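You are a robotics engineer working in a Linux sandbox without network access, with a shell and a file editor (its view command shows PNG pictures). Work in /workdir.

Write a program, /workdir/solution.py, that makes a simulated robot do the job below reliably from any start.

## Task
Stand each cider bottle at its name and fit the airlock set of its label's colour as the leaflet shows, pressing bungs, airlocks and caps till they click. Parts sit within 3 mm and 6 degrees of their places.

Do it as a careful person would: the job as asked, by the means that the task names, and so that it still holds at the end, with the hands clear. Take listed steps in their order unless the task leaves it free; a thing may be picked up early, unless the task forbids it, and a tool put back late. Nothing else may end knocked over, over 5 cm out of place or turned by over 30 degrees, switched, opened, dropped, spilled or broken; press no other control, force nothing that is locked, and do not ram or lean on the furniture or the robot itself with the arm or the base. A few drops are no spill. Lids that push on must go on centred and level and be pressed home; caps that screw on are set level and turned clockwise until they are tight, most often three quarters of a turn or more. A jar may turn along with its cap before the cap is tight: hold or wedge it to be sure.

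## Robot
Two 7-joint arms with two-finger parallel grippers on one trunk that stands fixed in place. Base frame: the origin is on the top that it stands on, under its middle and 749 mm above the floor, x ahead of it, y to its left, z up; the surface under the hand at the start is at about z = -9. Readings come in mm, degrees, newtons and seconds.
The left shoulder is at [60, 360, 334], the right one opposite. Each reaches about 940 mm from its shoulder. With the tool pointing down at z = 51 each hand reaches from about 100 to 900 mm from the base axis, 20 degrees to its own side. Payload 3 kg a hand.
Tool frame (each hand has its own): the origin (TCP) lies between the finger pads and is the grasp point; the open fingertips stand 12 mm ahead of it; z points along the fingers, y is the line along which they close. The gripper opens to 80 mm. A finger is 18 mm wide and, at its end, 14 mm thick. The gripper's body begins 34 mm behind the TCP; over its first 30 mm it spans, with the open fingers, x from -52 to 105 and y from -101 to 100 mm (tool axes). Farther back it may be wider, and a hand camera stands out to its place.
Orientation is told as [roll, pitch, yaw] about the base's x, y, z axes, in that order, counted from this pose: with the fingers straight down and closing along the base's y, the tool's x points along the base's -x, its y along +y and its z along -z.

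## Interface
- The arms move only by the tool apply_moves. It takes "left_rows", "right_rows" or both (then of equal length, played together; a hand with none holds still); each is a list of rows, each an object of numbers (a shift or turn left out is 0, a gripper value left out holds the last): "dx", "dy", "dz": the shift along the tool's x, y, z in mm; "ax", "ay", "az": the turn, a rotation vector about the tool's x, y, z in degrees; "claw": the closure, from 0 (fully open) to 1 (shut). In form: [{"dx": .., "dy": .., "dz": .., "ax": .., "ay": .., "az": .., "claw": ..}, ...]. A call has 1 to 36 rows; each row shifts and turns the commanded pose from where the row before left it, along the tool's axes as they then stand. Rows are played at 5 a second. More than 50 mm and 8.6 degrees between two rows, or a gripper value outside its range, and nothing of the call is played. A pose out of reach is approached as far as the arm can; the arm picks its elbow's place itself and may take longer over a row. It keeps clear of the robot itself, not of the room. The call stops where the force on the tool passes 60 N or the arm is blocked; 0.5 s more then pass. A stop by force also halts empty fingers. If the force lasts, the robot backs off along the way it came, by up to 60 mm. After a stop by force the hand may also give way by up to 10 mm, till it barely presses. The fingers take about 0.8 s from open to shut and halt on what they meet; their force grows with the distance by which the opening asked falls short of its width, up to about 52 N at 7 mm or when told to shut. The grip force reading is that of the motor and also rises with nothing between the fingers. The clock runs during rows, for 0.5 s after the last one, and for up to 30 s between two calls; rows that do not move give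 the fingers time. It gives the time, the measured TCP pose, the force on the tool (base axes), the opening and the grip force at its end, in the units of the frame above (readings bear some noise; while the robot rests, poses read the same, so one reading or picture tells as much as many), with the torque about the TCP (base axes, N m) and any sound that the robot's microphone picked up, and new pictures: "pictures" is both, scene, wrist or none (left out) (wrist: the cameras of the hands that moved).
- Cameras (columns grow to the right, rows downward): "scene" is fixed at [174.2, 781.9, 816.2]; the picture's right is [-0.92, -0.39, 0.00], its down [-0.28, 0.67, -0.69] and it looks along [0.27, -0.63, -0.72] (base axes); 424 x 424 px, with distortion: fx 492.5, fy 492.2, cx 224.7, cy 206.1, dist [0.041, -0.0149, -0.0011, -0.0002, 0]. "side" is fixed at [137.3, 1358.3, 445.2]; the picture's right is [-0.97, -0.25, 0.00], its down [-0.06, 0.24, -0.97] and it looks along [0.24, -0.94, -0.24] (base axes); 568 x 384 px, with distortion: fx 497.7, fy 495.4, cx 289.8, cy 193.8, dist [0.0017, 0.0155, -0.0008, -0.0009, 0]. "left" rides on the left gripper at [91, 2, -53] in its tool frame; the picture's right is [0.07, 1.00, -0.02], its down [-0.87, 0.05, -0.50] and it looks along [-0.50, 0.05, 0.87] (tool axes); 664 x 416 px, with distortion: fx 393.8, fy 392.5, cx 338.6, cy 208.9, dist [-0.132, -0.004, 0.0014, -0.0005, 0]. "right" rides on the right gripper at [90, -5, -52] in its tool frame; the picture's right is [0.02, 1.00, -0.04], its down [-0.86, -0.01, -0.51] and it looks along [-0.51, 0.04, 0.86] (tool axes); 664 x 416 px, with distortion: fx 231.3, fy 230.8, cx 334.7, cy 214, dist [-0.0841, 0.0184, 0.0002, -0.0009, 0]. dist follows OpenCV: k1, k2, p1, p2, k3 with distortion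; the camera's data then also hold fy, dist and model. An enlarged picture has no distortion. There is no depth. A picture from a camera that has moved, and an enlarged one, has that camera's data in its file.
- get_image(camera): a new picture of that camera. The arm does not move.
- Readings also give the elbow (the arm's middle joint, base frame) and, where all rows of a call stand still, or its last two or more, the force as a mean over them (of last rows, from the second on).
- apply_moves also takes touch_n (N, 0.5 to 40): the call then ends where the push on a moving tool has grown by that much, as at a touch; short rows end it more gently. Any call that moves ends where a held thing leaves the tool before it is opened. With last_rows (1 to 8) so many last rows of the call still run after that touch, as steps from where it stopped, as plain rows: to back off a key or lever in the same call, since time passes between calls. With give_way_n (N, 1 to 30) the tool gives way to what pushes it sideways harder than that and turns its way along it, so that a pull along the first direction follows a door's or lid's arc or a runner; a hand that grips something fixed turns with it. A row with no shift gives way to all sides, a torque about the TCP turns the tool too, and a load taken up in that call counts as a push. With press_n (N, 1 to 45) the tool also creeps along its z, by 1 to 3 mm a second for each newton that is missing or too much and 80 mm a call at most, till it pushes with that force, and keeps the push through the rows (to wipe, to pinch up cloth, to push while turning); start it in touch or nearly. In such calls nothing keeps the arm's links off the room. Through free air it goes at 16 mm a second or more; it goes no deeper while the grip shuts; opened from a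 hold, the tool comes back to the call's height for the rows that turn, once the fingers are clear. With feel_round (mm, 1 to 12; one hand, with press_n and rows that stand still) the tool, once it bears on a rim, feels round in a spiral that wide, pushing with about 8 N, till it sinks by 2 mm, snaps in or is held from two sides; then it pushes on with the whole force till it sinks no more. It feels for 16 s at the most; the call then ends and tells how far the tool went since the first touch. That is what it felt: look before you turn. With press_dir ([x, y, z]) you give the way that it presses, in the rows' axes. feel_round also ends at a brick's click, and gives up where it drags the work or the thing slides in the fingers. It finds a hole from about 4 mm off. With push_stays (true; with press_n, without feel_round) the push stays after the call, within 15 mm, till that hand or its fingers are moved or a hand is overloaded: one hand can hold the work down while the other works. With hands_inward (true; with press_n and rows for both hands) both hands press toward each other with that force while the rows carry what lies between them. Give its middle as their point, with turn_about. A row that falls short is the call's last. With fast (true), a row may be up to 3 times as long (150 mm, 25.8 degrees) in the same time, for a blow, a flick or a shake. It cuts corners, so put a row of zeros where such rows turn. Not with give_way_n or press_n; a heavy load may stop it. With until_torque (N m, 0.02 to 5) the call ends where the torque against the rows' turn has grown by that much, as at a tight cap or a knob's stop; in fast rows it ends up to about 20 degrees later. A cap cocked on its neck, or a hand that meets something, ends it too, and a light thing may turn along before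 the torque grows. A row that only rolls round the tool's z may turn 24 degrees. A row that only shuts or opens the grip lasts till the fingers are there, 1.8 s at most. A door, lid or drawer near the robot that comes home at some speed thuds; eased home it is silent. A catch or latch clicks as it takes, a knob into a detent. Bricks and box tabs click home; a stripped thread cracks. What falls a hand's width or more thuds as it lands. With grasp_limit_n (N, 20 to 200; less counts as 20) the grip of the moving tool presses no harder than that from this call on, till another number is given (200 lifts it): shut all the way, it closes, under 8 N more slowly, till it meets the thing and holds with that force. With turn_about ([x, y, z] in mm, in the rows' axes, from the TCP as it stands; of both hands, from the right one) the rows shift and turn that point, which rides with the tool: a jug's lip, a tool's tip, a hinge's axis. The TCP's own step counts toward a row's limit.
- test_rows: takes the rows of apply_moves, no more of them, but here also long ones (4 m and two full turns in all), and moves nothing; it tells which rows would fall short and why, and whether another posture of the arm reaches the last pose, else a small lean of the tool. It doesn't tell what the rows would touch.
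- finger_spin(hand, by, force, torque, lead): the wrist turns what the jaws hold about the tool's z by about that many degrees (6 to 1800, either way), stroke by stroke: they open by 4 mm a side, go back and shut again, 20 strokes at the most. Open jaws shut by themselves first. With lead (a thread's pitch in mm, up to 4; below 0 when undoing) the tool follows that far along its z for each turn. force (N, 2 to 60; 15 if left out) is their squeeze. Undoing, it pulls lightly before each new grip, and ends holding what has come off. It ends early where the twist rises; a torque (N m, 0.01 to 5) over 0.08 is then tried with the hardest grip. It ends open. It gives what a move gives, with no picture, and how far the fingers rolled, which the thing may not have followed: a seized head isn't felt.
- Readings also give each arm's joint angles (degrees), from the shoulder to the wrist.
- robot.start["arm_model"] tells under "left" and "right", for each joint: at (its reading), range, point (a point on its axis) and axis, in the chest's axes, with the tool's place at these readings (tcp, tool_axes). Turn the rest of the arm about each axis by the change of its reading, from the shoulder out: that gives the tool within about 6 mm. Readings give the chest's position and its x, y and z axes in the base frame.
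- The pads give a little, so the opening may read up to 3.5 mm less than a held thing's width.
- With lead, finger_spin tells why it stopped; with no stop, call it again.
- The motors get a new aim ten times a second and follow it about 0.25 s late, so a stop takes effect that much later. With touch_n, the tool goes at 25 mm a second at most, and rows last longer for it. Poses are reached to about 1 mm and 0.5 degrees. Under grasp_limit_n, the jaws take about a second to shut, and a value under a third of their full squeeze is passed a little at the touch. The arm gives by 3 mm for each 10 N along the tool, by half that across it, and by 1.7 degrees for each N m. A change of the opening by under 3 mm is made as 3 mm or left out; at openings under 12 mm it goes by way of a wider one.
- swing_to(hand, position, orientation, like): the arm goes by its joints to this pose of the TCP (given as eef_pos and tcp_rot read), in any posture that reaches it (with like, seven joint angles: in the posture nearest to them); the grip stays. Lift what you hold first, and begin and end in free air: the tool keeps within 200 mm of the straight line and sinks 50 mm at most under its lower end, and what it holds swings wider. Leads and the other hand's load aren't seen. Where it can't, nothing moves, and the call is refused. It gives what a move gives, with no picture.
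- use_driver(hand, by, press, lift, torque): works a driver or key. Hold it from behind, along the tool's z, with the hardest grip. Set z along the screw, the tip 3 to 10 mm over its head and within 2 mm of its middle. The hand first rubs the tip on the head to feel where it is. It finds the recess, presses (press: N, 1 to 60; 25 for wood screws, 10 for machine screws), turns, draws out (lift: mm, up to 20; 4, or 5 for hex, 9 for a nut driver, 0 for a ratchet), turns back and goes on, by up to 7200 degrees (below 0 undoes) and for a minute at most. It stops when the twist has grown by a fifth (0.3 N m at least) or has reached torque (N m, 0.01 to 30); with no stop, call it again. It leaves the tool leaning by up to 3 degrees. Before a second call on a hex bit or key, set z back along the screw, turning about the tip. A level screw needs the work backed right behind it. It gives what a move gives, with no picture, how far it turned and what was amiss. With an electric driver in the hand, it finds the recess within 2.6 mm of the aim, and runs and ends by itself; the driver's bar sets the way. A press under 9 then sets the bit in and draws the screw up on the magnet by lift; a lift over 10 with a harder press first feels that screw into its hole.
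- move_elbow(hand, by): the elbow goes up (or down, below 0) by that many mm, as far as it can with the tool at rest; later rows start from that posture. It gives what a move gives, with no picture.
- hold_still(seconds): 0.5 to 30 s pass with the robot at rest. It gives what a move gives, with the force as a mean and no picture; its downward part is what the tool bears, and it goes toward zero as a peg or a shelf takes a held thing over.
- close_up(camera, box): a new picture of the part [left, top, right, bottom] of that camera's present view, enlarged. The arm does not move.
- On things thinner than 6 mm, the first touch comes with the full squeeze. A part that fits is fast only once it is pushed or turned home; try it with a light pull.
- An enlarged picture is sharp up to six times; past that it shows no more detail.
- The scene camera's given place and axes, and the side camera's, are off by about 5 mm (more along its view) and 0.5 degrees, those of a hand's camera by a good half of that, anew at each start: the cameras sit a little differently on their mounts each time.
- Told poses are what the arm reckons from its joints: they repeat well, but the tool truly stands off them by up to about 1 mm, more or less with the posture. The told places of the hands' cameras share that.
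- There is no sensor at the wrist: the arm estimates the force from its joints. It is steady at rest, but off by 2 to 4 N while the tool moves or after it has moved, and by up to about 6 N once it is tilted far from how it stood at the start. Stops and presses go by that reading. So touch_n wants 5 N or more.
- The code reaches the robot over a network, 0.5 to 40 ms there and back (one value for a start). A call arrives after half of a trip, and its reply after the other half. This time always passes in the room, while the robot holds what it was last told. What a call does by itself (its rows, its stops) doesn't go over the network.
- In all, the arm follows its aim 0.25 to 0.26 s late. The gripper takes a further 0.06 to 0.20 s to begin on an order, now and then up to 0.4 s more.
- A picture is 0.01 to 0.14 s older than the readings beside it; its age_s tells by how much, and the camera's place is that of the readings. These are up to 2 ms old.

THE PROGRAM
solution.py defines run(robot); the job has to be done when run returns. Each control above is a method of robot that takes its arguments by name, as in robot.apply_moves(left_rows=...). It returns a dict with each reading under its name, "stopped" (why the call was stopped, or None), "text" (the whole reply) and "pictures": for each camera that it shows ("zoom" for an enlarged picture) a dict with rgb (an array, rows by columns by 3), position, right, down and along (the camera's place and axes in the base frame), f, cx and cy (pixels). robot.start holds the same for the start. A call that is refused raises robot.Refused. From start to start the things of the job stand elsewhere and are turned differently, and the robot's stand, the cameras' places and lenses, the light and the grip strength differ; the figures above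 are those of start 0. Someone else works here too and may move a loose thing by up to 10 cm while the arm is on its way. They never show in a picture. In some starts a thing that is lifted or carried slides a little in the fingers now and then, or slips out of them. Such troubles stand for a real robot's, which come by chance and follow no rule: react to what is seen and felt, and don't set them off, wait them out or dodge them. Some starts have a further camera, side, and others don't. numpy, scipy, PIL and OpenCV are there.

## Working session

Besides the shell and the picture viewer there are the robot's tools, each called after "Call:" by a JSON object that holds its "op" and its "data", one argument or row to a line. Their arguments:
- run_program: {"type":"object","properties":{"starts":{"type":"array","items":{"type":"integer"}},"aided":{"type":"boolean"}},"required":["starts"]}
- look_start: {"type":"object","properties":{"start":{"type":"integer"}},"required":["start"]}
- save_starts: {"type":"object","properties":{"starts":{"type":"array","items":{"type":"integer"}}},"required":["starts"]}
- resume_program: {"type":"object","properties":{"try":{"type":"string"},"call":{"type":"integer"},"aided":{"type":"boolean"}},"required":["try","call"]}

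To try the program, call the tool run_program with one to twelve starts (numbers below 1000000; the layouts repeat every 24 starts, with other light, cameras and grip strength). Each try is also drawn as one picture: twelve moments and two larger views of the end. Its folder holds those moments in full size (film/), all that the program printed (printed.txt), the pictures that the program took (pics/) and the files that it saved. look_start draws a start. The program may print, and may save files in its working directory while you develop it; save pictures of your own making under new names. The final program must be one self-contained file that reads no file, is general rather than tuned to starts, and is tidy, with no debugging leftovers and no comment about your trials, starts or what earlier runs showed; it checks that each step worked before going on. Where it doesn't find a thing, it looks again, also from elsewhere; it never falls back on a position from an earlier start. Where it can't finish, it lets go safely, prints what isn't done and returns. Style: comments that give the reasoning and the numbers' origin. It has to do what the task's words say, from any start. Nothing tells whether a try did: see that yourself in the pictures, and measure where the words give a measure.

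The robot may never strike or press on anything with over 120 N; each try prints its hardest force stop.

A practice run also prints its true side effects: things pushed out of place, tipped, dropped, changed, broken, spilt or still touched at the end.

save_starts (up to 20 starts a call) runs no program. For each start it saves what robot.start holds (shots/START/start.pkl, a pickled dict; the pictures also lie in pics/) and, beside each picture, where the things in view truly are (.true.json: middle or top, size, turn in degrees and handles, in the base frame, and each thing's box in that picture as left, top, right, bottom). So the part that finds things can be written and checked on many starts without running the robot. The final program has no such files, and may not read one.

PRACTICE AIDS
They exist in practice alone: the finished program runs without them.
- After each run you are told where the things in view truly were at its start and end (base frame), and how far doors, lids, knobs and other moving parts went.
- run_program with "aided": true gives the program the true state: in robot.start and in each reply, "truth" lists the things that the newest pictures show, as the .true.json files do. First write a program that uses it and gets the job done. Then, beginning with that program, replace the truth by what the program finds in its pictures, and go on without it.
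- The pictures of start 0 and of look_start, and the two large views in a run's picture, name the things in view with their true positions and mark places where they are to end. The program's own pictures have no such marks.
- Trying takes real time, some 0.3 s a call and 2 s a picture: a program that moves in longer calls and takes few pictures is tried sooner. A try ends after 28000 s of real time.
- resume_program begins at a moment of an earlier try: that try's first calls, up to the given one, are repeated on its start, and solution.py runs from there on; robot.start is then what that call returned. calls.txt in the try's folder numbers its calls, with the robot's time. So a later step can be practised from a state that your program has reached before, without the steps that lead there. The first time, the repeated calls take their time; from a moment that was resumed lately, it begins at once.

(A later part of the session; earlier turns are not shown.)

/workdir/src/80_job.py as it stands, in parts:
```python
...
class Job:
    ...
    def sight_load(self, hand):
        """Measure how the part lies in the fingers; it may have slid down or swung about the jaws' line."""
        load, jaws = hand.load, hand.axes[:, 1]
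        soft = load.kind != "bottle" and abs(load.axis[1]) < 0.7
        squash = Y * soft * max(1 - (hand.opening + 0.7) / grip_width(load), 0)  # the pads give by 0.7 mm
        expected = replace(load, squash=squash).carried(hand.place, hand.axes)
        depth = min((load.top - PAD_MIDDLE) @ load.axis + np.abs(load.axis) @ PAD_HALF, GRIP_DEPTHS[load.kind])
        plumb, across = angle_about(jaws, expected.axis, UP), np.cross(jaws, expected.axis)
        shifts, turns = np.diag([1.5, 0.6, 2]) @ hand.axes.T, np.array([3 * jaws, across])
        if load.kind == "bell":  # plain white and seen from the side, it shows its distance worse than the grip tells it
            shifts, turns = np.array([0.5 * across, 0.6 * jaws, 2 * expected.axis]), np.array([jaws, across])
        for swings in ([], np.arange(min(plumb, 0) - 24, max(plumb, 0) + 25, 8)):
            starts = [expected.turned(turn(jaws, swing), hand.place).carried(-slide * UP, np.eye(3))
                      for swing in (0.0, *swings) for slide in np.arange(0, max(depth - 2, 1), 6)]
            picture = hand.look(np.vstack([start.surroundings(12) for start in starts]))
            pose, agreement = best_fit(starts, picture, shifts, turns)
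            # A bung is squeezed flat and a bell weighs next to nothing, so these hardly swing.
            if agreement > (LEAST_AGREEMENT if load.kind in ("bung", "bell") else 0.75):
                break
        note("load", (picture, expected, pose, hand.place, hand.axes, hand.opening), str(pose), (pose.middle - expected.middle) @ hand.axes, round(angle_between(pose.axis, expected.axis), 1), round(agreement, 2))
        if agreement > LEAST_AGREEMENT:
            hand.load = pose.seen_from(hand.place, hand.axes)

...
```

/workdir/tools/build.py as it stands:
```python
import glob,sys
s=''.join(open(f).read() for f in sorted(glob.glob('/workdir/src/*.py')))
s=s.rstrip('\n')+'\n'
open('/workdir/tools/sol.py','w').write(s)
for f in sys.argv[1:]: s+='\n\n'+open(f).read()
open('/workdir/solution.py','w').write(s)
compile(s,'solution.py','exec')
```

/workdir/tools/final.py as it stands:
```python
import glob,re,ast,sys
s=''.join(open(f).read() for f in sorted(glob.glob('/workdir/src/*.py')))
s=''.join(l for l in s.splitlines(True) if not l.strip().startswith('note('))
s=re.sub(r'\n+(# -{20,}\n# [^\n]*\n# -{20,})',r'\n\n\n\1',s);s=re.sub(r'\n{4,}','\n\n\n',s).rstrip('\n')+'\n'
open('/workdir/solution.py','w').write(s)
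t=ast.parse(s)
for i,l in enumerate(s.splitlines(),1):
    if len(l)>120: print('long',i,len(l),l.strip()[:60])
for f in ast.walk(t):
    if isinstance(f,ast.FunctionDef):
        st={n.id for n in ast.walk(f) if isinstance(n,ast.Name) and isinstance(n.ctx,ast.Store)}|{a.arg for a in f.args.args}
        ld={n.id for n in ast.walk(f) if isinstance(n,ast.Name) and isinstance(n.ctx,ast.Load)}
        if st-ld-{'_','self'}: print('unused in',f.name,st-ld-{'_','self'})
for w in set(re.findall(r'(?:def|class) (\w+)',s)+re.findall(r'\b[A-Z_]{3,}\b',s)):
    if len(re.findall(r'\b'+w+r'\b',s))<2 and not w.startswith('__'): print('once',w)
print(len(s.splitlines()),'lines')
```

Call:
{"op": "run_program", "data": {
  "starts": [8016,8017,8018,8019,8020,8021,8022,8023,8024,8025,8026,8027]
}}

```text
start 8016: the program ran to its end; ended at 1240 s after 1008 calls; force stops 0; side effects: none; picture: runs/070_start8016/film.png
truly, at the start (base frame, mm): bottle caddy middle [336.0, 257.0, 7.0], turned -106.0 degrees; apple cider bottle middle [408.0, 469.0, 65.0], turned 79.0 degrees; airlock bell middle [467.0, 183.0, 8.0], turned 66.0 degrees; pear cider bottle middle [507.0, 368.0, 65.0], turned 163.0 degrees; airlock bell middle [315.0, -4.0, 8.0], turned 6.0 degrees; cherry cider bottle middle [513.0, 473.0, 65.0], turned 155.0 degrees; airlock bell middle [462.0, -268.0, 8.0], turned 161.0 degrees; green bung middle [341.0, 48.0, 4.0], turned 72.0 degrees; green airlock middle [336.0, -245.0, 7.0], turned -36.0 degrees; green airlock cap middle [160.0, -167.0, -3.0], turned 158.0 degrees; yellow bung middle [161.0, 100.0, 4.0], turned 27.0 degrees; yellow airlock middle [479.0, -20.0, 7.0], turned -22.0 degrees; yellow airlock cap middle [261.0,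 59.0, -3.0], turned 117.0 degrees; red bung middle [394.0, 45.0, 4.0], turned -124.0 degrees; red airlock middle [494.0, -166.0, 7.0], turned 88.0 degrees; red airlock cap middle [334.0, -314.0, -3.0], turned -109.0 degrees
truly, at the end (base frame, mm): bottle caddy middle [336.0, 257.0, 7.0], turned -106.0 degrees; apple cider bottle middle [364.0, 353.0, 73.0], turned 108.0 degrees; airlock bell middle [309.0, 161.0, 189.0], turned -103.0 degrees; pear cider bottle middle [335.0, 258.0, 73.0], turned -175.0 degrees; airlock bell middle [363.0, 353.0, 189.0], turned -173.0 degrees; cherry cider bottle middle [309.0, 161.0, 73.0], turned 75.0 degrees; airlock bell middle [334.0, 260.0, 189.0], turned 2.0 degrees; green bung middle [364.0, 353.0, 147.0], turned 152.0 degrees; green airlock middle [364.0, 353.0, 180.0], turned 41.0 degrees; green airlock cap middle [364.0, 353.0, 218.0], turned -155.0 degrees; yellow bung middle [335.0, 258.0, 147.0], turned -106.0 degrees; yellow airlock middle [335.0, 258.0, 180.0], turned -21.0 degrees; yellow airlock cap middle [335.0, 258.0, 218.0], turned -114.0 degrees; red bung middle [309.0, 161.0, 147.0], turned 152.0 degrees; red airlock middle [309.0, 161.0, 180.0], turned -30.0 degrees; red airlock cap middle [309.0, 161.0, 218.0], turned 102.0 degrees
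Setback with the green bottle: the green bottle did not find its seat.
Setback with the green cap: the green cap is not where it was.
Apple: done.
Pear: done.
Cherry: done.

start 8017: the program ran to its end; ended at 1124 s after 907 calls; force stops 0; side effects: none; picture: runs/070_start8017/film.png
truly, at the start (base frame, mm): bottle caddy middle [232.0, 139.0, 15.0], turned -96.0 degrees; apple cider bottle middle [328.0, 431.0, 73.0], turned -54.0 degrees; airlock bell middle [495.0, 67.0, 16.0], turned 104.0 degrees; pear cider bottle middle [526.0, 333.0, 73.0], turned -71.0 degrees; airlock bell middle [178.0, -122.0, 16.0], turned -101.0 degrees; cherry cider bottle middle [254.0, 475.0, 73.0], turned 75.0 degrees; airlock bell middle [219.0, -225.0, 16.0], turned -117.0 degrees; green bung middle [347.0, -98.0, 12.0], turned -111.0 degrees; green airlock middle [473.0, -321.0, 15.0], turned -158.0 degrees; green airlock cap middle [342.0, -220.0, 5.0], turned -68.0 degrees; yellow bung middle [340.0, 93.0, 12.0], turned 158.0 degrees; yellow airlock middle [483.0, -132.0, 15.0], turned 70.0 degrees; yellow airlock cap middle [286.0, -367.0, 5.0], turned -120.0 degrees; red bung middle [454.0, 16.0, 12.0], turned -130.0 degrees; red airlock middle [519.0, -238.0, 15.0], turned -45.0 degrees; red airlock cap middle [138.0, -215.0, 5.0], turned -146.0 degrees
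truly, at the end (base frame, mm): bottle caddy middle [232.0, 139.0, 15.0], turned -96.0 degrees; apple cider bottle middle [241.0, 236.0, 80.0], turned 15.0 degrees; airlock bell middle [221.0, 44.0, 195.0], turned 153.0 degrees; pear cider bottle middle [231.0, 139.0, 80.0], turned 55.0 degrees; airlock bell middle [242.0, 236.0, 195.0], turned -91.0 degrees; cherry cider bottle middle [221.0, 43.0, 80.0], turned -15.0 degrees; airlock bell middle [233.0, 138.0, 195.0], turned 142.0 degrees; green bung middle [241.0, 236.0, 153.0], turned -146.0 degrees; green airlock middle [241.0, 236.0, 186.0], turned -151.0 degrees; green airlock cap middle [241.0, 236.0, 224.0], turned 102.0 degrees; yellow bung middle [231.0, 139.0, 153.0], turned 134.0 degrees; yellow airlock middle [231.0, 139.0, 186.0], turned 9.0 degrees; yellow airlock cap middle [231.0, 139.0, 224.0], turned 120.0 degrees; red bung middle [221.0, 43.0, 153.0], turned 63.0 degrees; red airlock middle [221.0, 43.0, 186.0], turned 45.0 degrees; red airlock cap middle [221.0, 43.0, 224.0], turned 114.0 degrees
Setback with the green bung: the green bung is not in the fingers.
Setback with the green airlock: the green airlock is not where it was.
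Apple: done.
Pear: done.
Cherry: done.

start 8018: the program ran to its end; ended at 1141 s after 936 calls; force stops 0; side effects: none; picture: runs/070_start8018/film.png
truly, at the start (base frame, mm): bottle caddy middle [196.0, 151.0, 14.0], turned -174.0 degrees; apple cider bottle middle [227.0, 301.0, 72.0], turned 97.0 degrees; airlock bell middle [550.0, 267.0, 15.0], turned -164.0 degrees; pear cider bottle middle [350.0, 423.0, 72.0], turned -104.0 degrees; airlock bell middle [389.0, 35.0, 15.0], turned -81.0 degrees; cherry cider bottle middle [400.0, 211.0, 72.0], turned -99.0 degrees; airlock bell middle [567.0, -93.0, 15.0], turned -81.0 degrees; green bung middle [364.0, -121.0, 11.0], turned -56.0 degrees; green airlock middle [325.0, -430.0, 15.0], turned 24.0 degrees; green airlock cap middle [300.0, -200.0, 5.0], turned 103.0 degrees; yellow bung middle [242.0, -127.0, 11.0], turned 115.0 degrees; yellow airlock middle [443.0, -67.0, 15.0], turned -22.0 degrees; yellow airlock cap middle [236.0, -309.0, 5.0], turned -95.0 degrees; red bung middle [221.0, -197.0, 11.0], turned -107.0 degrees; red airlock middle [370.0, -235.0, 15.0], turned 36.0 degrees; red airlock cap middle [91.0, -228.0, 5.0], turned -160.0 degrees
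truly, at the end (base frame, mm): bottle caddy middle [197.0, 152.0, 14.0], turned -174.0 degrees; apple cider bottle middle [294.0, 162.0, 80.0], turned 97.0 degrees; airlock bell middle [197.0, 151.0, 194.0], turned -80.0 degrees; pear cider bottle middle [196.0, 153.0, 80.0], turned -49.0 degrees; airlock bell middle [100.0, 144.0, 194.0], turned -131.0 degrees; cherry cider bottle middle [100.0, 144.0, 80.0], turned -59.0 degrees; airlock bell middle [294.0, 162.0, 194.0], turned -80.0 degrees; green bung middle [294.0, 162.0, 152.0], turned 35.0 degrees; green airlock middle [294.0, 162.0, 184.0], turned -5.0 degrees; green airlock cap middle [294.0, 162.0, 222.0], turned 84.0 degrees; yellow bung middle [196.0, 153.0, 152.0], turned 52.0 degrees; yellow airlock middle [196.0, 153.0, 184.0], turned -40.0 degrees; yellow airlock cap middle [196.0, 153.0, 222.0], turned -175.0 degrees; red bung middle [100.0, 144.0, 152.0], turned -8.0 degrees; red airlock middle [100.0, 144.0, 184.0], turned -105.0 degrees; red airlock cap middle [100.0, 144.0, 222.0], turned 50.0 degrees
Setback with the red bottle: there is no clear way for the arm.
Apple: done.
Pear: done.
Cherry: done.

start 8019: the program ran to its end; ended at 1198 s after 974 calls; force stops 0; side effects: none; picture: runs/070_start8019/film.png
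truly, at the start (base frame, mm): bottle caddy middle [283.0, 86.0, 12.0], turned -92.0 degrees; apple cider bottle middle [295.0, 514.0, 68.0], turned 154.0 degrees; airlock bell middle [191.0, 38.0, 13.0], turned 86.0 degrees; pear cider bottle middle [511.0, 376.0, 68.0], turned -167.0 degrees; airlock bell middle [406.0, -3.0, 13.0], turned -31.0 degrees; cherry cider bottle middle [311.0, 351.0, 68.0], turned 9.0 degrees; airlock bell middle [91.0, -111.0, 13.0], turned 15.0 degrees; green bung middle [118.0, -44.0, 9.0], turned 107.0 degrees; green airlock middle [500.0, -258.0, 12.0], turned -68.0 degrees; green airlock cap middle [197.0, -229.0, 2.0], turned 121.0 degrees; yellow bung middle [409.0, 132.0, 9.0], turned 131.0 degrees; yellow airlock middle [500.0, -68.0, 12.0], turned -120.0 degrees; yellow airlock cap middle [304.0, -332.0, 2.0], turned -140.0 degrees; red bung middle [252.0, -170.0, 9.0], turned -160.0 degrees; red airlock middle [368.0, -117.0, 12.0], turned 66.0 degrees; red airlock cap middle [286.0, -241.0, 2.0], turned -115.0 degrees
truly, at the end (base frame, mm): bottle caddy middle [284.0, 86.0, 12.0], turned -92.0 degrees; apple cider bottle middle [287.0, 182.0, 75.0], turned 83.0 degrees; airlock bell middle [283.0, -10.0, 186.0], turned -73.0 degrees; pear cider bottle middle [284.0, 86.0, 75.0], turned 153.0 degrees; airlock bell middle [285.0, 86.0, 186.0], turned -172.0 degrees; cherry cider bottle middle [281.0, -10.0, 75.0], turned 99.0 degrees; airlock bell middle [287.0, 183.0, 186.0], turned 28.0 degrees; green bung middle [287.0, 182.0, 146.0], turned 117.0 degrees; green airlock middle [287.0, 182.0, 177.0], turned 10.0 degrees; green airlock cap middle [287.0, 182.0, 214.0], turned 51.0 degrees; yellow bung middle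 [284.0, 86.0, 146.0], turned 129.0 degrees; yellow airlock middle [284.0, 86.0, 177.0], turned 39.0 degrees; yellow airlock cap middle [284.0, 86.0, 214.0], turned 60.0 degrees; red bung middle [281.0, -10.0, 146.0], turned -152.0 degrees; red airlock middle [281.0, -10.0, 177.0], turned -40.0 degrees; red airlock cap middle [281.0, -10.0, 214.0], turned 105.0 degrees
Apple: done.
Pear: done.
Cherry: done.

start 8020: the program ran to its end; ended at 1112 s after 906 calls; force stops 0; side effects: none; picture: runs/070_start8020/film.png
truly, at the start (base frame, mm): bottle caddy middle [291.0, 169.0, 14.0], turned -65.0 degrees; apple cider bottle middle [336.0, 603.0, 69.0], turned 65.0 degrees; airlock bell middle [595.0, 278.0, 15.0], turned -12.0 degrees; pear cider bottle middle [322.0, 388.0, 69.0], turned 29.0 degrees; airlock bell middle [451.0, 282.0, 15.0], turned 33.0 degrees; cherry cider bottle middle [517.0, 376.0, 69.0], turned -144.0 degrees; airlock bell middle [217.0, -41.0, 15.0], turned -169.0 degrees; green bung middle [152.0, -79.0, 12.0], turned -105.0 degrees; green airlock middle [371.0, -223.0, 15.0], turned -114.0 degrees; green airlock cap middle [150.0, -167.0, 5.0], turned -67.0 degrees; yellow bung middle [367.0, 457.0, 12.0], turned -100.0 degrees; yellow airlock middle [495.0, 59.0, 15.0], turned 105.0 degrees; yellow airlock cap middle [236.0, -178.0, 5.0], turned -77.0 degrees; red bung middle [327.0, -25.0, 12.0], turned -122.0 degrees; red airlock middle [388.0, -96.0, 15.0], turned 12.0 degrees; red airlock cap middle [330.0, -81.0, 5.0], turned -89.0 degrees
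truly, at the end (base frame, mm): bottle caddy middle [291.0, 169.0, 14.0], turned -65.0 degrees; apple cider bottle middle [253.0, 253.0, 76.0], turned -30.0 degrees; airlock bell middle [254.0, 253.0, 185.0], turned 127.0 degrees; pear cider bottle middle [292.0, 169.0, 76.0], turned 113.0 degrees; airlock bell middle [331.0, 86.0, 185.0], turned -14.0 degrees; cherry cider bottle middle [332.0, 85.0, 76.0], turned 136.0 degrees; airlock bell middle [291.0, 170.0, 185.0], turned -177.0 degrees; green bung middle [253.0, 253.0, 145.0], turned -157.0 degrees; green airlock middle [253.0, 253.0, 176.0], turned 30.0 degrees; green airlock cap middle [253.0, 253.0, 212.0], turned -87.0 degrees; yellow bung middle [292.0, 169.0, 145.0], turned -148.0 degrees; yellow airlock middle [292.0, 169.0, 176.0], turned 15.0 degrees; yellow airlock cap middle [292.0, 169.0, 212.0], turned -86.0 degrees; red bung middle [332.0, 85.0, 145.0], turned -56.0 degrees; red airlock middle [332.0, 85.0, 176.0], turned 82.0 degrees; red airlock cap middle [332.0, 85.0, 212.0], turned -80.0 degrees
Setback with the yellow bottle: the yellow bottle is not in the fingers.
Apple: done.
Pear: done.
Cherry: done.

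start 8021: the program ran to its end; ended at 1014 s after 847 calls; force stops 0; side effects: none; picture: runs/070_start8021/film.png
truly, at the start (base frame, mm): bottle caddy middle [254.0, 175.0, 8.0], turned -7.0 degrees; apple cider bottle middle [354.0, 470.0, 66.0], turned -44.0 degrees; airlock bell middle [381.0, -121.0, 9.0], turned -6.0 degrees; pear cider bottle middle [236.0, 421.0, 66.0], turned -27.0 degrees; airlock bell middle [469.0, 40.0, 9.0], turned -84.0 degrees; cherry cider bottle middle [438.0, 365.0, 66.0], turned 164.0 degrees; airlock bell middle [408.0, -166.0, 9.0], turned -78.0 degrees; green bung middle [170.0, -238.0, 5.0], turned 2.0 degrees; green airlock middle [481.0, -379.0, 9.0], turned -155.0 degrees; green airlock cap middle [249.0, -221.0, -2.0], turned 44.0 degrees; yellow bung middle [268.0, 0.0, 5.0], turned -176.0 degrees; yellow airlock middle [543.0, -90.0, 41.0], turned -163.0 degrees; yellow airlock cap middle [357.0, -433.0, -2.0], turned -126.0 degrees; red bung middle [415.0, 275.0, 5.0], turned -50.0 degrees; red airlock middle [375.0, -261.0, 9.0], turned -93.0 degrees; red airlock cap middle [67.0, -220.0, -2.0], turned 124.0 degrees
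truly, at the end (base frame, mm): bottle caddy middle [254.0, 175.0, 8.0], turned -7.0 degrees; apple cider bottle middle [158.0, 188.0, 73.0], turned -4.0 degrees; airlock bell middle [253.0, 175.0, 188.0], turned -26.0 degrees; pear cider bottle middle [253.0, 176.0, 73.0], turned 33.0 degrees; airlock bell middle [351.0, 163.0, 188.0], turned -24.0 degrees; cherry cider bottle middle [350.0, 164.0, 73.0], turned -26.0 degrees; airlock bell middle [157.0, 186.0, 188.0], turned -111.0 degrees; green bung middle [158.0, 188.0, 146.0], turned -97.0 degrees; green airlock middle [158.0, 188.0, 178.0], turned -114.0 degrees; green airlock cap middle [158.0, 188.0, 216.0], turned -8.0 degrees; yellow bung middle [253.0, 176.0, 146.0], turned -130.0 degrees; yellow airlock middle [253.0, 176.0, 178.0], turned -52.0 degrees; yellow airlock cap middle [253.0, 176.0, 216.0], turned -105.0 degrees; red bung middle [350.0, 164.0, 146.0], turned -91.0 degrees; red airlock middle [350.0, 164.0, 178.0], turned 10.0 degrees; red airlock cap middle [350.0, 164.0, 216.0], turned 54.0 degrees
Apple: done.
Pear: done.
Cherry: done.

start 8022: the program ran to its end; ended at 1110 s after 892 calls; force stops 0; side effects: none; picture: runs/070_start8022/film.png
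truly, at the start (base frame, mm): bottle caddy middle [184.0, 136.0, 15.0], turned 96.0 degrees; apple cider bottle middle [209.0, 395.0, 70.0], turned 66.0 degrees; airlock bell middle [437.0, -75.0, 16.0], turned 71.0 degrees; pear cider bottle middle [456.0, 432.0, 70.0], turned 0.0 degrees; airlock bell middle [408.0, -22.0, 16.0], turned 124.0 degrees; cherry cider bottle middle [488.0, 512.0, 70.0], turned -133.0 degrees; airlock bell middle [341.0, -369.0, 16.0], turned 112.0 degrees; green bung middle [282.0, -101.0, 12.0], turned 145.0 degrees; green airlock middle [363.0, -305.0, 47.0], turned 16.0 degrees; green airlock cap middle [88.0, -138.0, 5.0], turned 106.0 degrees; yellow bung middle [152.0, -191.0, 12.0], turned -81.0 degrees; yellow airlock middle [555.0, -90.0, 15.0], turned 22.0 degrees; yellow airlock cap middle [198.0, -275.0, 5.0], turned 68.0 degrees; red bung middle [330.0, 63.0, 12.0], turned 51.0 degrees; red airlock middle [487.0, -210.0, 15.0], turned 80.0 degrees; red airlock cap middle [355.0, -85.0, 5.0], turned 164.0 degrees
truly, at the end (base frame, mm): bottle caddy middle [184.0, 137.0, 15.0], turned 96.0 degrees; apple cider bottle middle [195.0, 43.0, 78.0], turned 86.0 degrees; airlock bell middle [195.0, 42.0, 187.0], turned 21.0 degrees; pear cider bottle middle [185.0, 136.0, 78.0], turned -85.0 degrees; airlock bell middle [183.0, 135.0, 187.0], turned 103.0 degrees; cherry cider bottle middle [175.0, 231.0, 78.0], turned 137.0 degrees; airlock bell middle [175.0, 231.0, 187.0], turned -38.0 degrees; green bung middle [195.0, 43.0, 147.0], turned 108.0 degrees; green airlock middle [195.0, 43.0, 178.0], turned 176.0 degrees; green airlock cap middle [195.0, 43.0, 215.0], turned -94.0 degrees; yellow bung middle [185.0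, 136.0, 147.0], turned -153.0 degrees; yellow airlock middle [185.0, 136.0, 178.0], turned -2.0 degrees; yellow airlock cap middle [185.0, 136.0, 215.0], turned -2.0 degrees; red bung middle [175.0, 231.0, 147.0], turned 32.0 degrees; red airlock middle [175.0, 231.0, 178.0], turned -45.0 degrees; red airlock cap middle [175.0, 231.0, 215.0], turned 84.0 degrees
Apple: done.
Pear: done.
Cherry: done.

start 8023: the program ran to its end; ended at 982 s after 822 calls; force stops 0; side effects: none; picture: runs/070_start8023/film.png
truly, at the start (base frame, mm): bottle caddy middle [394.0, 66.0, 9.0], turned -4.0 degrees; apple cider bottle middle [347.0, 509.0, 63.0], turned -34.0 degrees; airlock bell middle [316.0, -18.0, 10.0], turned 98.0 degrees; pear cider bottle middle [420.0, 384.0, 63.0], turned 37.0 degrees; airlock bell middle [409.0, -13.0, 10.0], turned 18.0 degrees; cherry cider bottle middle [162.0, 243.0, 63.0], turned -16.0 degrees; airlock bell middle [148.0, 68.0, 10.0], turned -132.0 degrees; green bung middle [442.0, 256.0, 6.0], turned 98.0 degrees; green airlock middle [375.0, -331.0, 9.0], turned -46.0 degrees; green airlock cap middle [163.0, -256.0, -1.0], turned -173.0 degrees; yellow bung middle [240.0, -123.0, 6.0], turned 90.0 degrees; yellow airlock middle [358.0, -77.0, 9.0], turned -82.0 degrees; yellow airlock cap middle [294.0, -240.0, -1.0], turned 21.0 degrees; red bung middle [122.0, -25.0, 6.0], turned -43.0 degrees; red airlock middle [507.0, -108.0, 9.0], turned 95.0 degrees; red airlock cap middle [102.0, -195.0, -1.0], turned -170.0 degrees
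truly, at the end (base frame, mm): bottle caddy middle [394.0, 66.0, 9.0], turned -4.0 degrees; apple cider bottle middle [302.0, 74.0, 71.0], turned -114.0 degrees; airlock bell middle [302.0, 73.0, 179.0], turned 179.0 degrees; pear cider bottle middle [394.0, 65.0, 71.0], turned -103.0 degrees; airlock bell middle [486.0, 61.0, 179.0], turned 108.0 degrees; cherry cider bottle middle [486.0, 61.0, 71.0], turned 15.0 degrees; airlock bell middle [395.0, 64.0, 179.0], turned 27.0 degrees; green bung middle [302.0, 74.0, 140.0], turned 118.0 degrees; green airlock middle [302.0, 74.0, 170.0], turned 40.0 degrees; green airlock cap middle [302.0, 74.0, 206.0], turned 97.0 degrees; yellow bung middle [394.0, 65.0, 140.0], turned 140.0 degrees; yellow airlock middle [394.0, 65.0, 170.0], turned -77.0 degrees; yellow airlock cap middle [394.0, 65.0, 206.0], turned 21.0 degrees; red bung middle [486.0, 61.0, 140.0], turned -34.0 degrees; red airlock middle [486.0, 61.0, 170.0], turned -50.0 degrees; red airlock cap middle [486.0, 61.0, 206.0], turned 160.0 degrees
Setback with the yellow airlock: the yellow airlock is not where it was.
Apple: done.
Pear: done.
Cherry: done.

start 8024: the program ran to its end; ended at 1152 s after 928 calls; force stops 0; side effects: none; picture: runs/070_start8024/film.png
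truly, at the start (base frame, mm): bottle caddy middle [321.0, 197.0, 10.0], turned -92.0 degrees; apple cider bottle middle [283.0, 591.0, 66.0], turned -29.0 degrees; airlock bell middle [164.0, -63.0, 11.0], turned 95.0 degrees; pear cider bottle middle [288.0, 394.0, 66.0], turned -142.0 degrees; airlock bell middle [456.0, 153.0, 11.0], turned -113.0 degrees; cherry cider bottle middle [411.0, 422.0, 66.0], turned -159.0 degrees; airlock bell middle [104.0, 90.0, 11.0], turned 56.0 degrees; green bung middle [219.0, -96.0, 7.0], turned 18.0 degrees; green airlock middle [585.0, -106.0, 10.0], turned -156.0 degrees; green airlock cap middle [262.0, -260.0, 0.0], turned 46.0 degrees; yellow bung middle [188.0, 105.0, 7.0], turned 67.0 degrees; yellow airlock middle [384.0, -34.0, 10.0], turned 82.0 degrees; yellow airlock cap middle [323.0, -153.0, 0.0], turned 126.0 degrees; red bung middle [334.0, -47.0, 7.0], turned -80.0 degrees; red airlock middle [554.0, -5.0, 10.0], turned 125.0 degrees; red airlock cap middle [143.0, -201.0, 0.0], turned -1.0 degrees
truly, at the end (base frame, mm): bottle caddy middle [322.0, 198.0, 10.0], turned -92.0 degrees; apple cider bottle middle [324.0, 294.0, 74.0], turned -99.0 degrees; airlock bell middle [322.0, 197.0, 186.0], turned 140.0 degrees; pear cider bottle middle [323.0, 198.0, 74.0], turned -101.0 degrees; airlock bell middle [324.0, 293.0, 186.0], turned 45.0 degrees; cherry cider bottle middle [319.0, 103.0, 74.0], turned 141.0 degrees; airlock bell middle [318.0, 104.0, 186.0], turned 65.0 degrees; green bung middle [324.0, 294.0, 145.0], turned 9.0 degrees; green airlock middle [324.0, 294.0, 177.0], turned 30.0 degrees; green airlock cap middle [324.0, 294.0, 214.0], turned -44.0 degrees; yellow bung middle [323.0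, 198.0, 145.0], turned 97.0 degrees; yellow airlock middle [323.0, 198.0, 177.0], turned -10.0 degrees; yellow airlock cap middle [323.0, 198.0, 214.0], turned 95.0 degrees; red bung middle [319.0, 103.0, 145.0], turned -101.0 degrees; red airlock middle [319.0, 103.0, 177.0], turned -10.0 degrees; red airlock cap middle [319.0, 103.0, 214.0], turned -81.0 degrees
Apple: done.
Pear: done.
Cherry: done.

start 8025: the program ran to its end; ended at 986 s after 833 calls; force stops 0; side effects: none; picture: runs/070_start8025/film.png
truly, at the start (base frame, mm): bottle caddy middle [319.0, 71.0, 9.0], turned -94.0 degrees; apple cider bottle middle [264.0, 334.0, 65.0], turned 162.0 degrees; airlock bell middle [343.0, 318.0, 10.0], turned 118.0 degrees; pear cider bottle middle [469.0, 236.0, 65.0], turned -153.0 degrees; airlock bell middle [400.0, -38.0, 10.0], turned 59.0 degrees; cherry cider bottle middle [360.0, 468.0, 65.0], turned -48.0 degrees; airlock bell middle [456.0, -254.0, 10.0], turned 156.0 degrees; green bung middle [156.0, -31.0, 6.0], turned -99.0 degrees; green airlock middle [434.0, -377.0, 10.0], turned 143.0 degrees; green airlock cap middle [287.0, -229.0, -1.0], turned -149.0 degrees; yellow bung middle [246.0, -153.0, 6.0], turned -95.0 degrees; yellow airlock middle [538.0, -172.0, 10.0], turned 29.0 degrees; yellow airlock cap middle [208.0, -235.0, -1.0], turned -124.0 degrees; red bung middle [450.0, 165.0, 6.0], turned 31.0 degrees; red airlock middle [363.0, -212.0, 42.0], turned -71.0 degrees; red airlock cap middle [34.0, -209.0, -1.0], turned -86.0 degrees
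truly, at the end (base frame, mm): bottle caddy middle [319.0, 71.0, 9.0], turned -94.0 degrees; apple cider bottle middle [325.0, 167.0, 73.0], turned -158.0 degrees; airlock bell middle [319.0, 71.0, 185.0], turned -174.0 degrees; pear cider bottle middle [318.0, 72.0, 73.0], turned -103.0 degrees; airlock bell middle [312.0, -25.0, 185.0], turned 60.0 degrees; cherry cider bottle middle [312.0, -25.0, 73.0], turned -151.0 degrees; airlock bell middle [326.0, 168.0, 185.0], turned -123.0 degrees; green bung middle [325.0, 167.0, 144.0], turned 170.0 degrees; green airlock middle [325.0, 167.0, 176.0], turned 10.0 degrees; green airlock cap middle [325.0, 167.0, 213.0], turned 21.0 degrees; yellow bung middle [318.0, 72.0, 144.0], turned 22.0 degrees; yellow airlock middle [318.0, 72.0, 176.0], turned -20.0 degrees; yellow airlock cap middle [318.0, 72.0, 213.0], turned 168.0 degrees; red bung middle [312.0, -25.0, 144.0], turned 120.0 degrees; red airlock middle [312.0, -25.0, 176.0], turned -141.0 degrees; red airlock cap middle [312.0, -25.0, 213.0], turned 179.0 degrees
Apple: done.
Pear: done.
Cherry: done.

start 8026: the program ran to its end; ended at 1314 s after 1143 calls; force stops 0; side effects: none; picture: runs/070_start8026/film.png
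truly, at the start (base frame, mm): bottle caddy middle [283.0, 214.0, 10.0], turned -88.0 degrees; apple cider bottle middle [440.0, 336.0, 67.0], turned 16.0 degrees; airlock bell middle [130.0, -89.0, 11.0], turned -17.0 degrees; pear cider bottle middle [308.0, 418.0, 67.0], turned -6.0 degrees; airlock bell middle [422.0, 225.0, 11.0], turned 83.0 degrees; cherry cider bottle middle [311.0, 599.0, 67.0], turned -38.0 degrees; airlock bell middle [467.0, 140.0, 11.0], turned 165.0 degrees; green bung middle [377.0, 331.0, 7.0], turned -48.0 degrees; green airlock middle [546.0, -205.0, 10.0], turned -56.0 degrees; green airlock cap middle [119.0, -221.0, 0.0], turned 84.0 degrees; yellow bung middle [118.0, 50.0, 7.0], turned -167.0 degrees; yellow airlock middle [458.0, -47.0, 43.0], turned -50.0 degrees; yellow airlock cap middle [232.0, -87.0, 0.0], turned -81.0 degrees; red bung middle [307.0, 20.0, 7.0], turned 63.0 degrees; red airlock middle [494.0, -101.0, 43.0], turned -168.0 degrees; red airlock cap middle [396.0, -186.0, 0.0], turned 22.0 degrees
truly, at the end (base frame, mm): bottle caddy middle [254.0, 214.0, 10.0], turned -88.0 degrees; apple cider bottle middle [249.0, 312.0, 75.0], turned 127.0 degrees; airlock bell middle [252.0, 213.0, 189.0], turned 11.0 degrees; pear cider bottle middle [253.0, 214.0, 75.0], turned 54.0 degrees; airlock bell middle [258.0, 118.0, 189.0], turned -27.0 degrees; cherry cider bottle middle [259.0, 118.0, 75.0], turned -128.0 degrees; airlock bell middle [250.0, 312.0, 189.0], turned -84.0 degrees; green bung middle [249.0, 312.0, 147.0], turned -5.0 degrees; green airlock middle [249.0, 312.0, 179.0], turned -29.0 degrees; green airlock cap middle [249.0, 312.0, 217.0], turned 34.0 degrees; yellow bung middle [253.0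, 214.0, 147.0], turned 145.0 degrees; yellow airlock middle [253.0, 214.0, 179.0], turned -60.0 degrees; yellow airlock cap middle [253.0, 214.0, 217.0], turned -156.0 degrees; red bung middle [259.0, 118.0, 147.0], turned 133.0 degrees; red airlock middle [259.0, 118.0, 179.0], turned -158.0 degrees; red airlock cap middle [259.0, 118.0, 217.0], turned 54.0 degrees
Looking round: the views of the caddy do not agree.
Apple: done.
Pear: done.
Cherry: done.

start 8027: the program ran to its end; ended at 1267 s after 1023 calls; force stops 0; side effects: none; picture: runs/070_start8027/film.png
truly, at the start (base frame, mm): bottle caddy middle [165.0, 91.0, 13.0], turned -100.0 degrees; apple cider bottle middle [413.0, 298.0, 69.0], turned -174.0 degrees; airlock bell middle [320.0, -57.0, 14.0], turned 168.0 degrees; pear cider bottle middle [301.0, 342.0, 69.0], turned 97.0 degrees; airlock bell middle [302.0, 136.0, 14.0], turned -46.0 degrees; cherry cider bottle middle [381.0, 478.0, 69.0], turned -50.0 degrees; airlock bell middle [361.0, -43.0, 14.0], turned 74.0 degrees; green bung middle [356.0, 250.0, 11.0], turned 76.0 degrees; green airlock middle [516.0, -356.0, 14.0], turned 11.0 degrees; green airlock cap middle [346.0, -185.0, 4.0], turned 43.0 degrees; yellow bung middle [149.0, -99.0, 11.0], turned -87.0 degrees; yellow airlock middle [518.0, -73.0, 14.0], turned 180.0 degrees; yellow airlock cap middle [156.0, -204.0, 4.0], turned 6.0 degrees; red bung middle [238.0, -214.0, 11.0], turned -110.0 degrees; red airlock middle [565.0, -164.0, 14.0], turned -57.0 degrees; red airlock cap middle [242.0, -410.0, 4.0], turned 100.0 degrees
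truly, at the end (base frame, mm): bottle caddy middle [165.0, 91.0, 13.0], turned -100.0 degrees; apple cider bottle middle [181.0, 184.0, 76.0], turned -144.0 degrees; airlock bell middle [181.0, 184.0, 186.0], turned 98.0 degrees; pear cider bottle middle [165.0, 90.0, 76.0], turned 147.0 degrees; airlock bell middle [165.0, 89.0, 186.0], turned -138.0 degrees; cherry cider bottle middle [149.0, -1.0, 76.0], turned -151.0 degrees; airlock bell middle [148.0, 0.0, 186.0], turned 26.0 degrees; green bung middle [181.0, 184.0, 146.0], turned -120.0 degrees; green airlock middle [181.0, 184.0, 177.0], turned 16.0 degrees; green airlock cap middle [181.0, 184.0, 213.0], turned -37.0 degrees; yellow bung middle [165.0, 90.0, 146.0], turned -97.0 degrees; yellow airlock middle [165.0, 90.0, 177.0], turned 4.0 degrees; yellow airlock cap middle [165.0, 90.0, 213.0], turned -84.0 degrees; red bung middle [149.0, -1.0, 146.0], turned 176.0 degrees; red airlock middle [149.0, -1.0, 177.0], turned -178.0 degrees; red airlock cap middle [149.0, -1.0, 213.0], turned -116.0 degrees
Setback with the green bung: the green bung is not in the fingers.
Setback with the red bung: the red bung is not in the fingers.
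Setback with the red airlock: the red airlock is not in the fingers.
Apple: done.
Pear: done.
Cherry: done.
```

```bash
cd /workdir && sed -i 's/# plain white and seen from the side, it shows its distance worse than the grip tells it/# plain white and seen from the side, it hardly shows its distance: trust the grip/' src/80_job.py && python3 tools/build.py && python3 tools/final.py | grep -v once && diff data/final_v5.py solution.py; cp solution.py data/final_v6.py
```

```text
2218 lines
1939c1939
<         if load.kind == "bell":  # plain white and seen from the side, it shows its distance worse than the grip tells it
---
>         if load.kind == "bell":  # plain white and seen from the side, it hardly shows its distance: trust the grip
```

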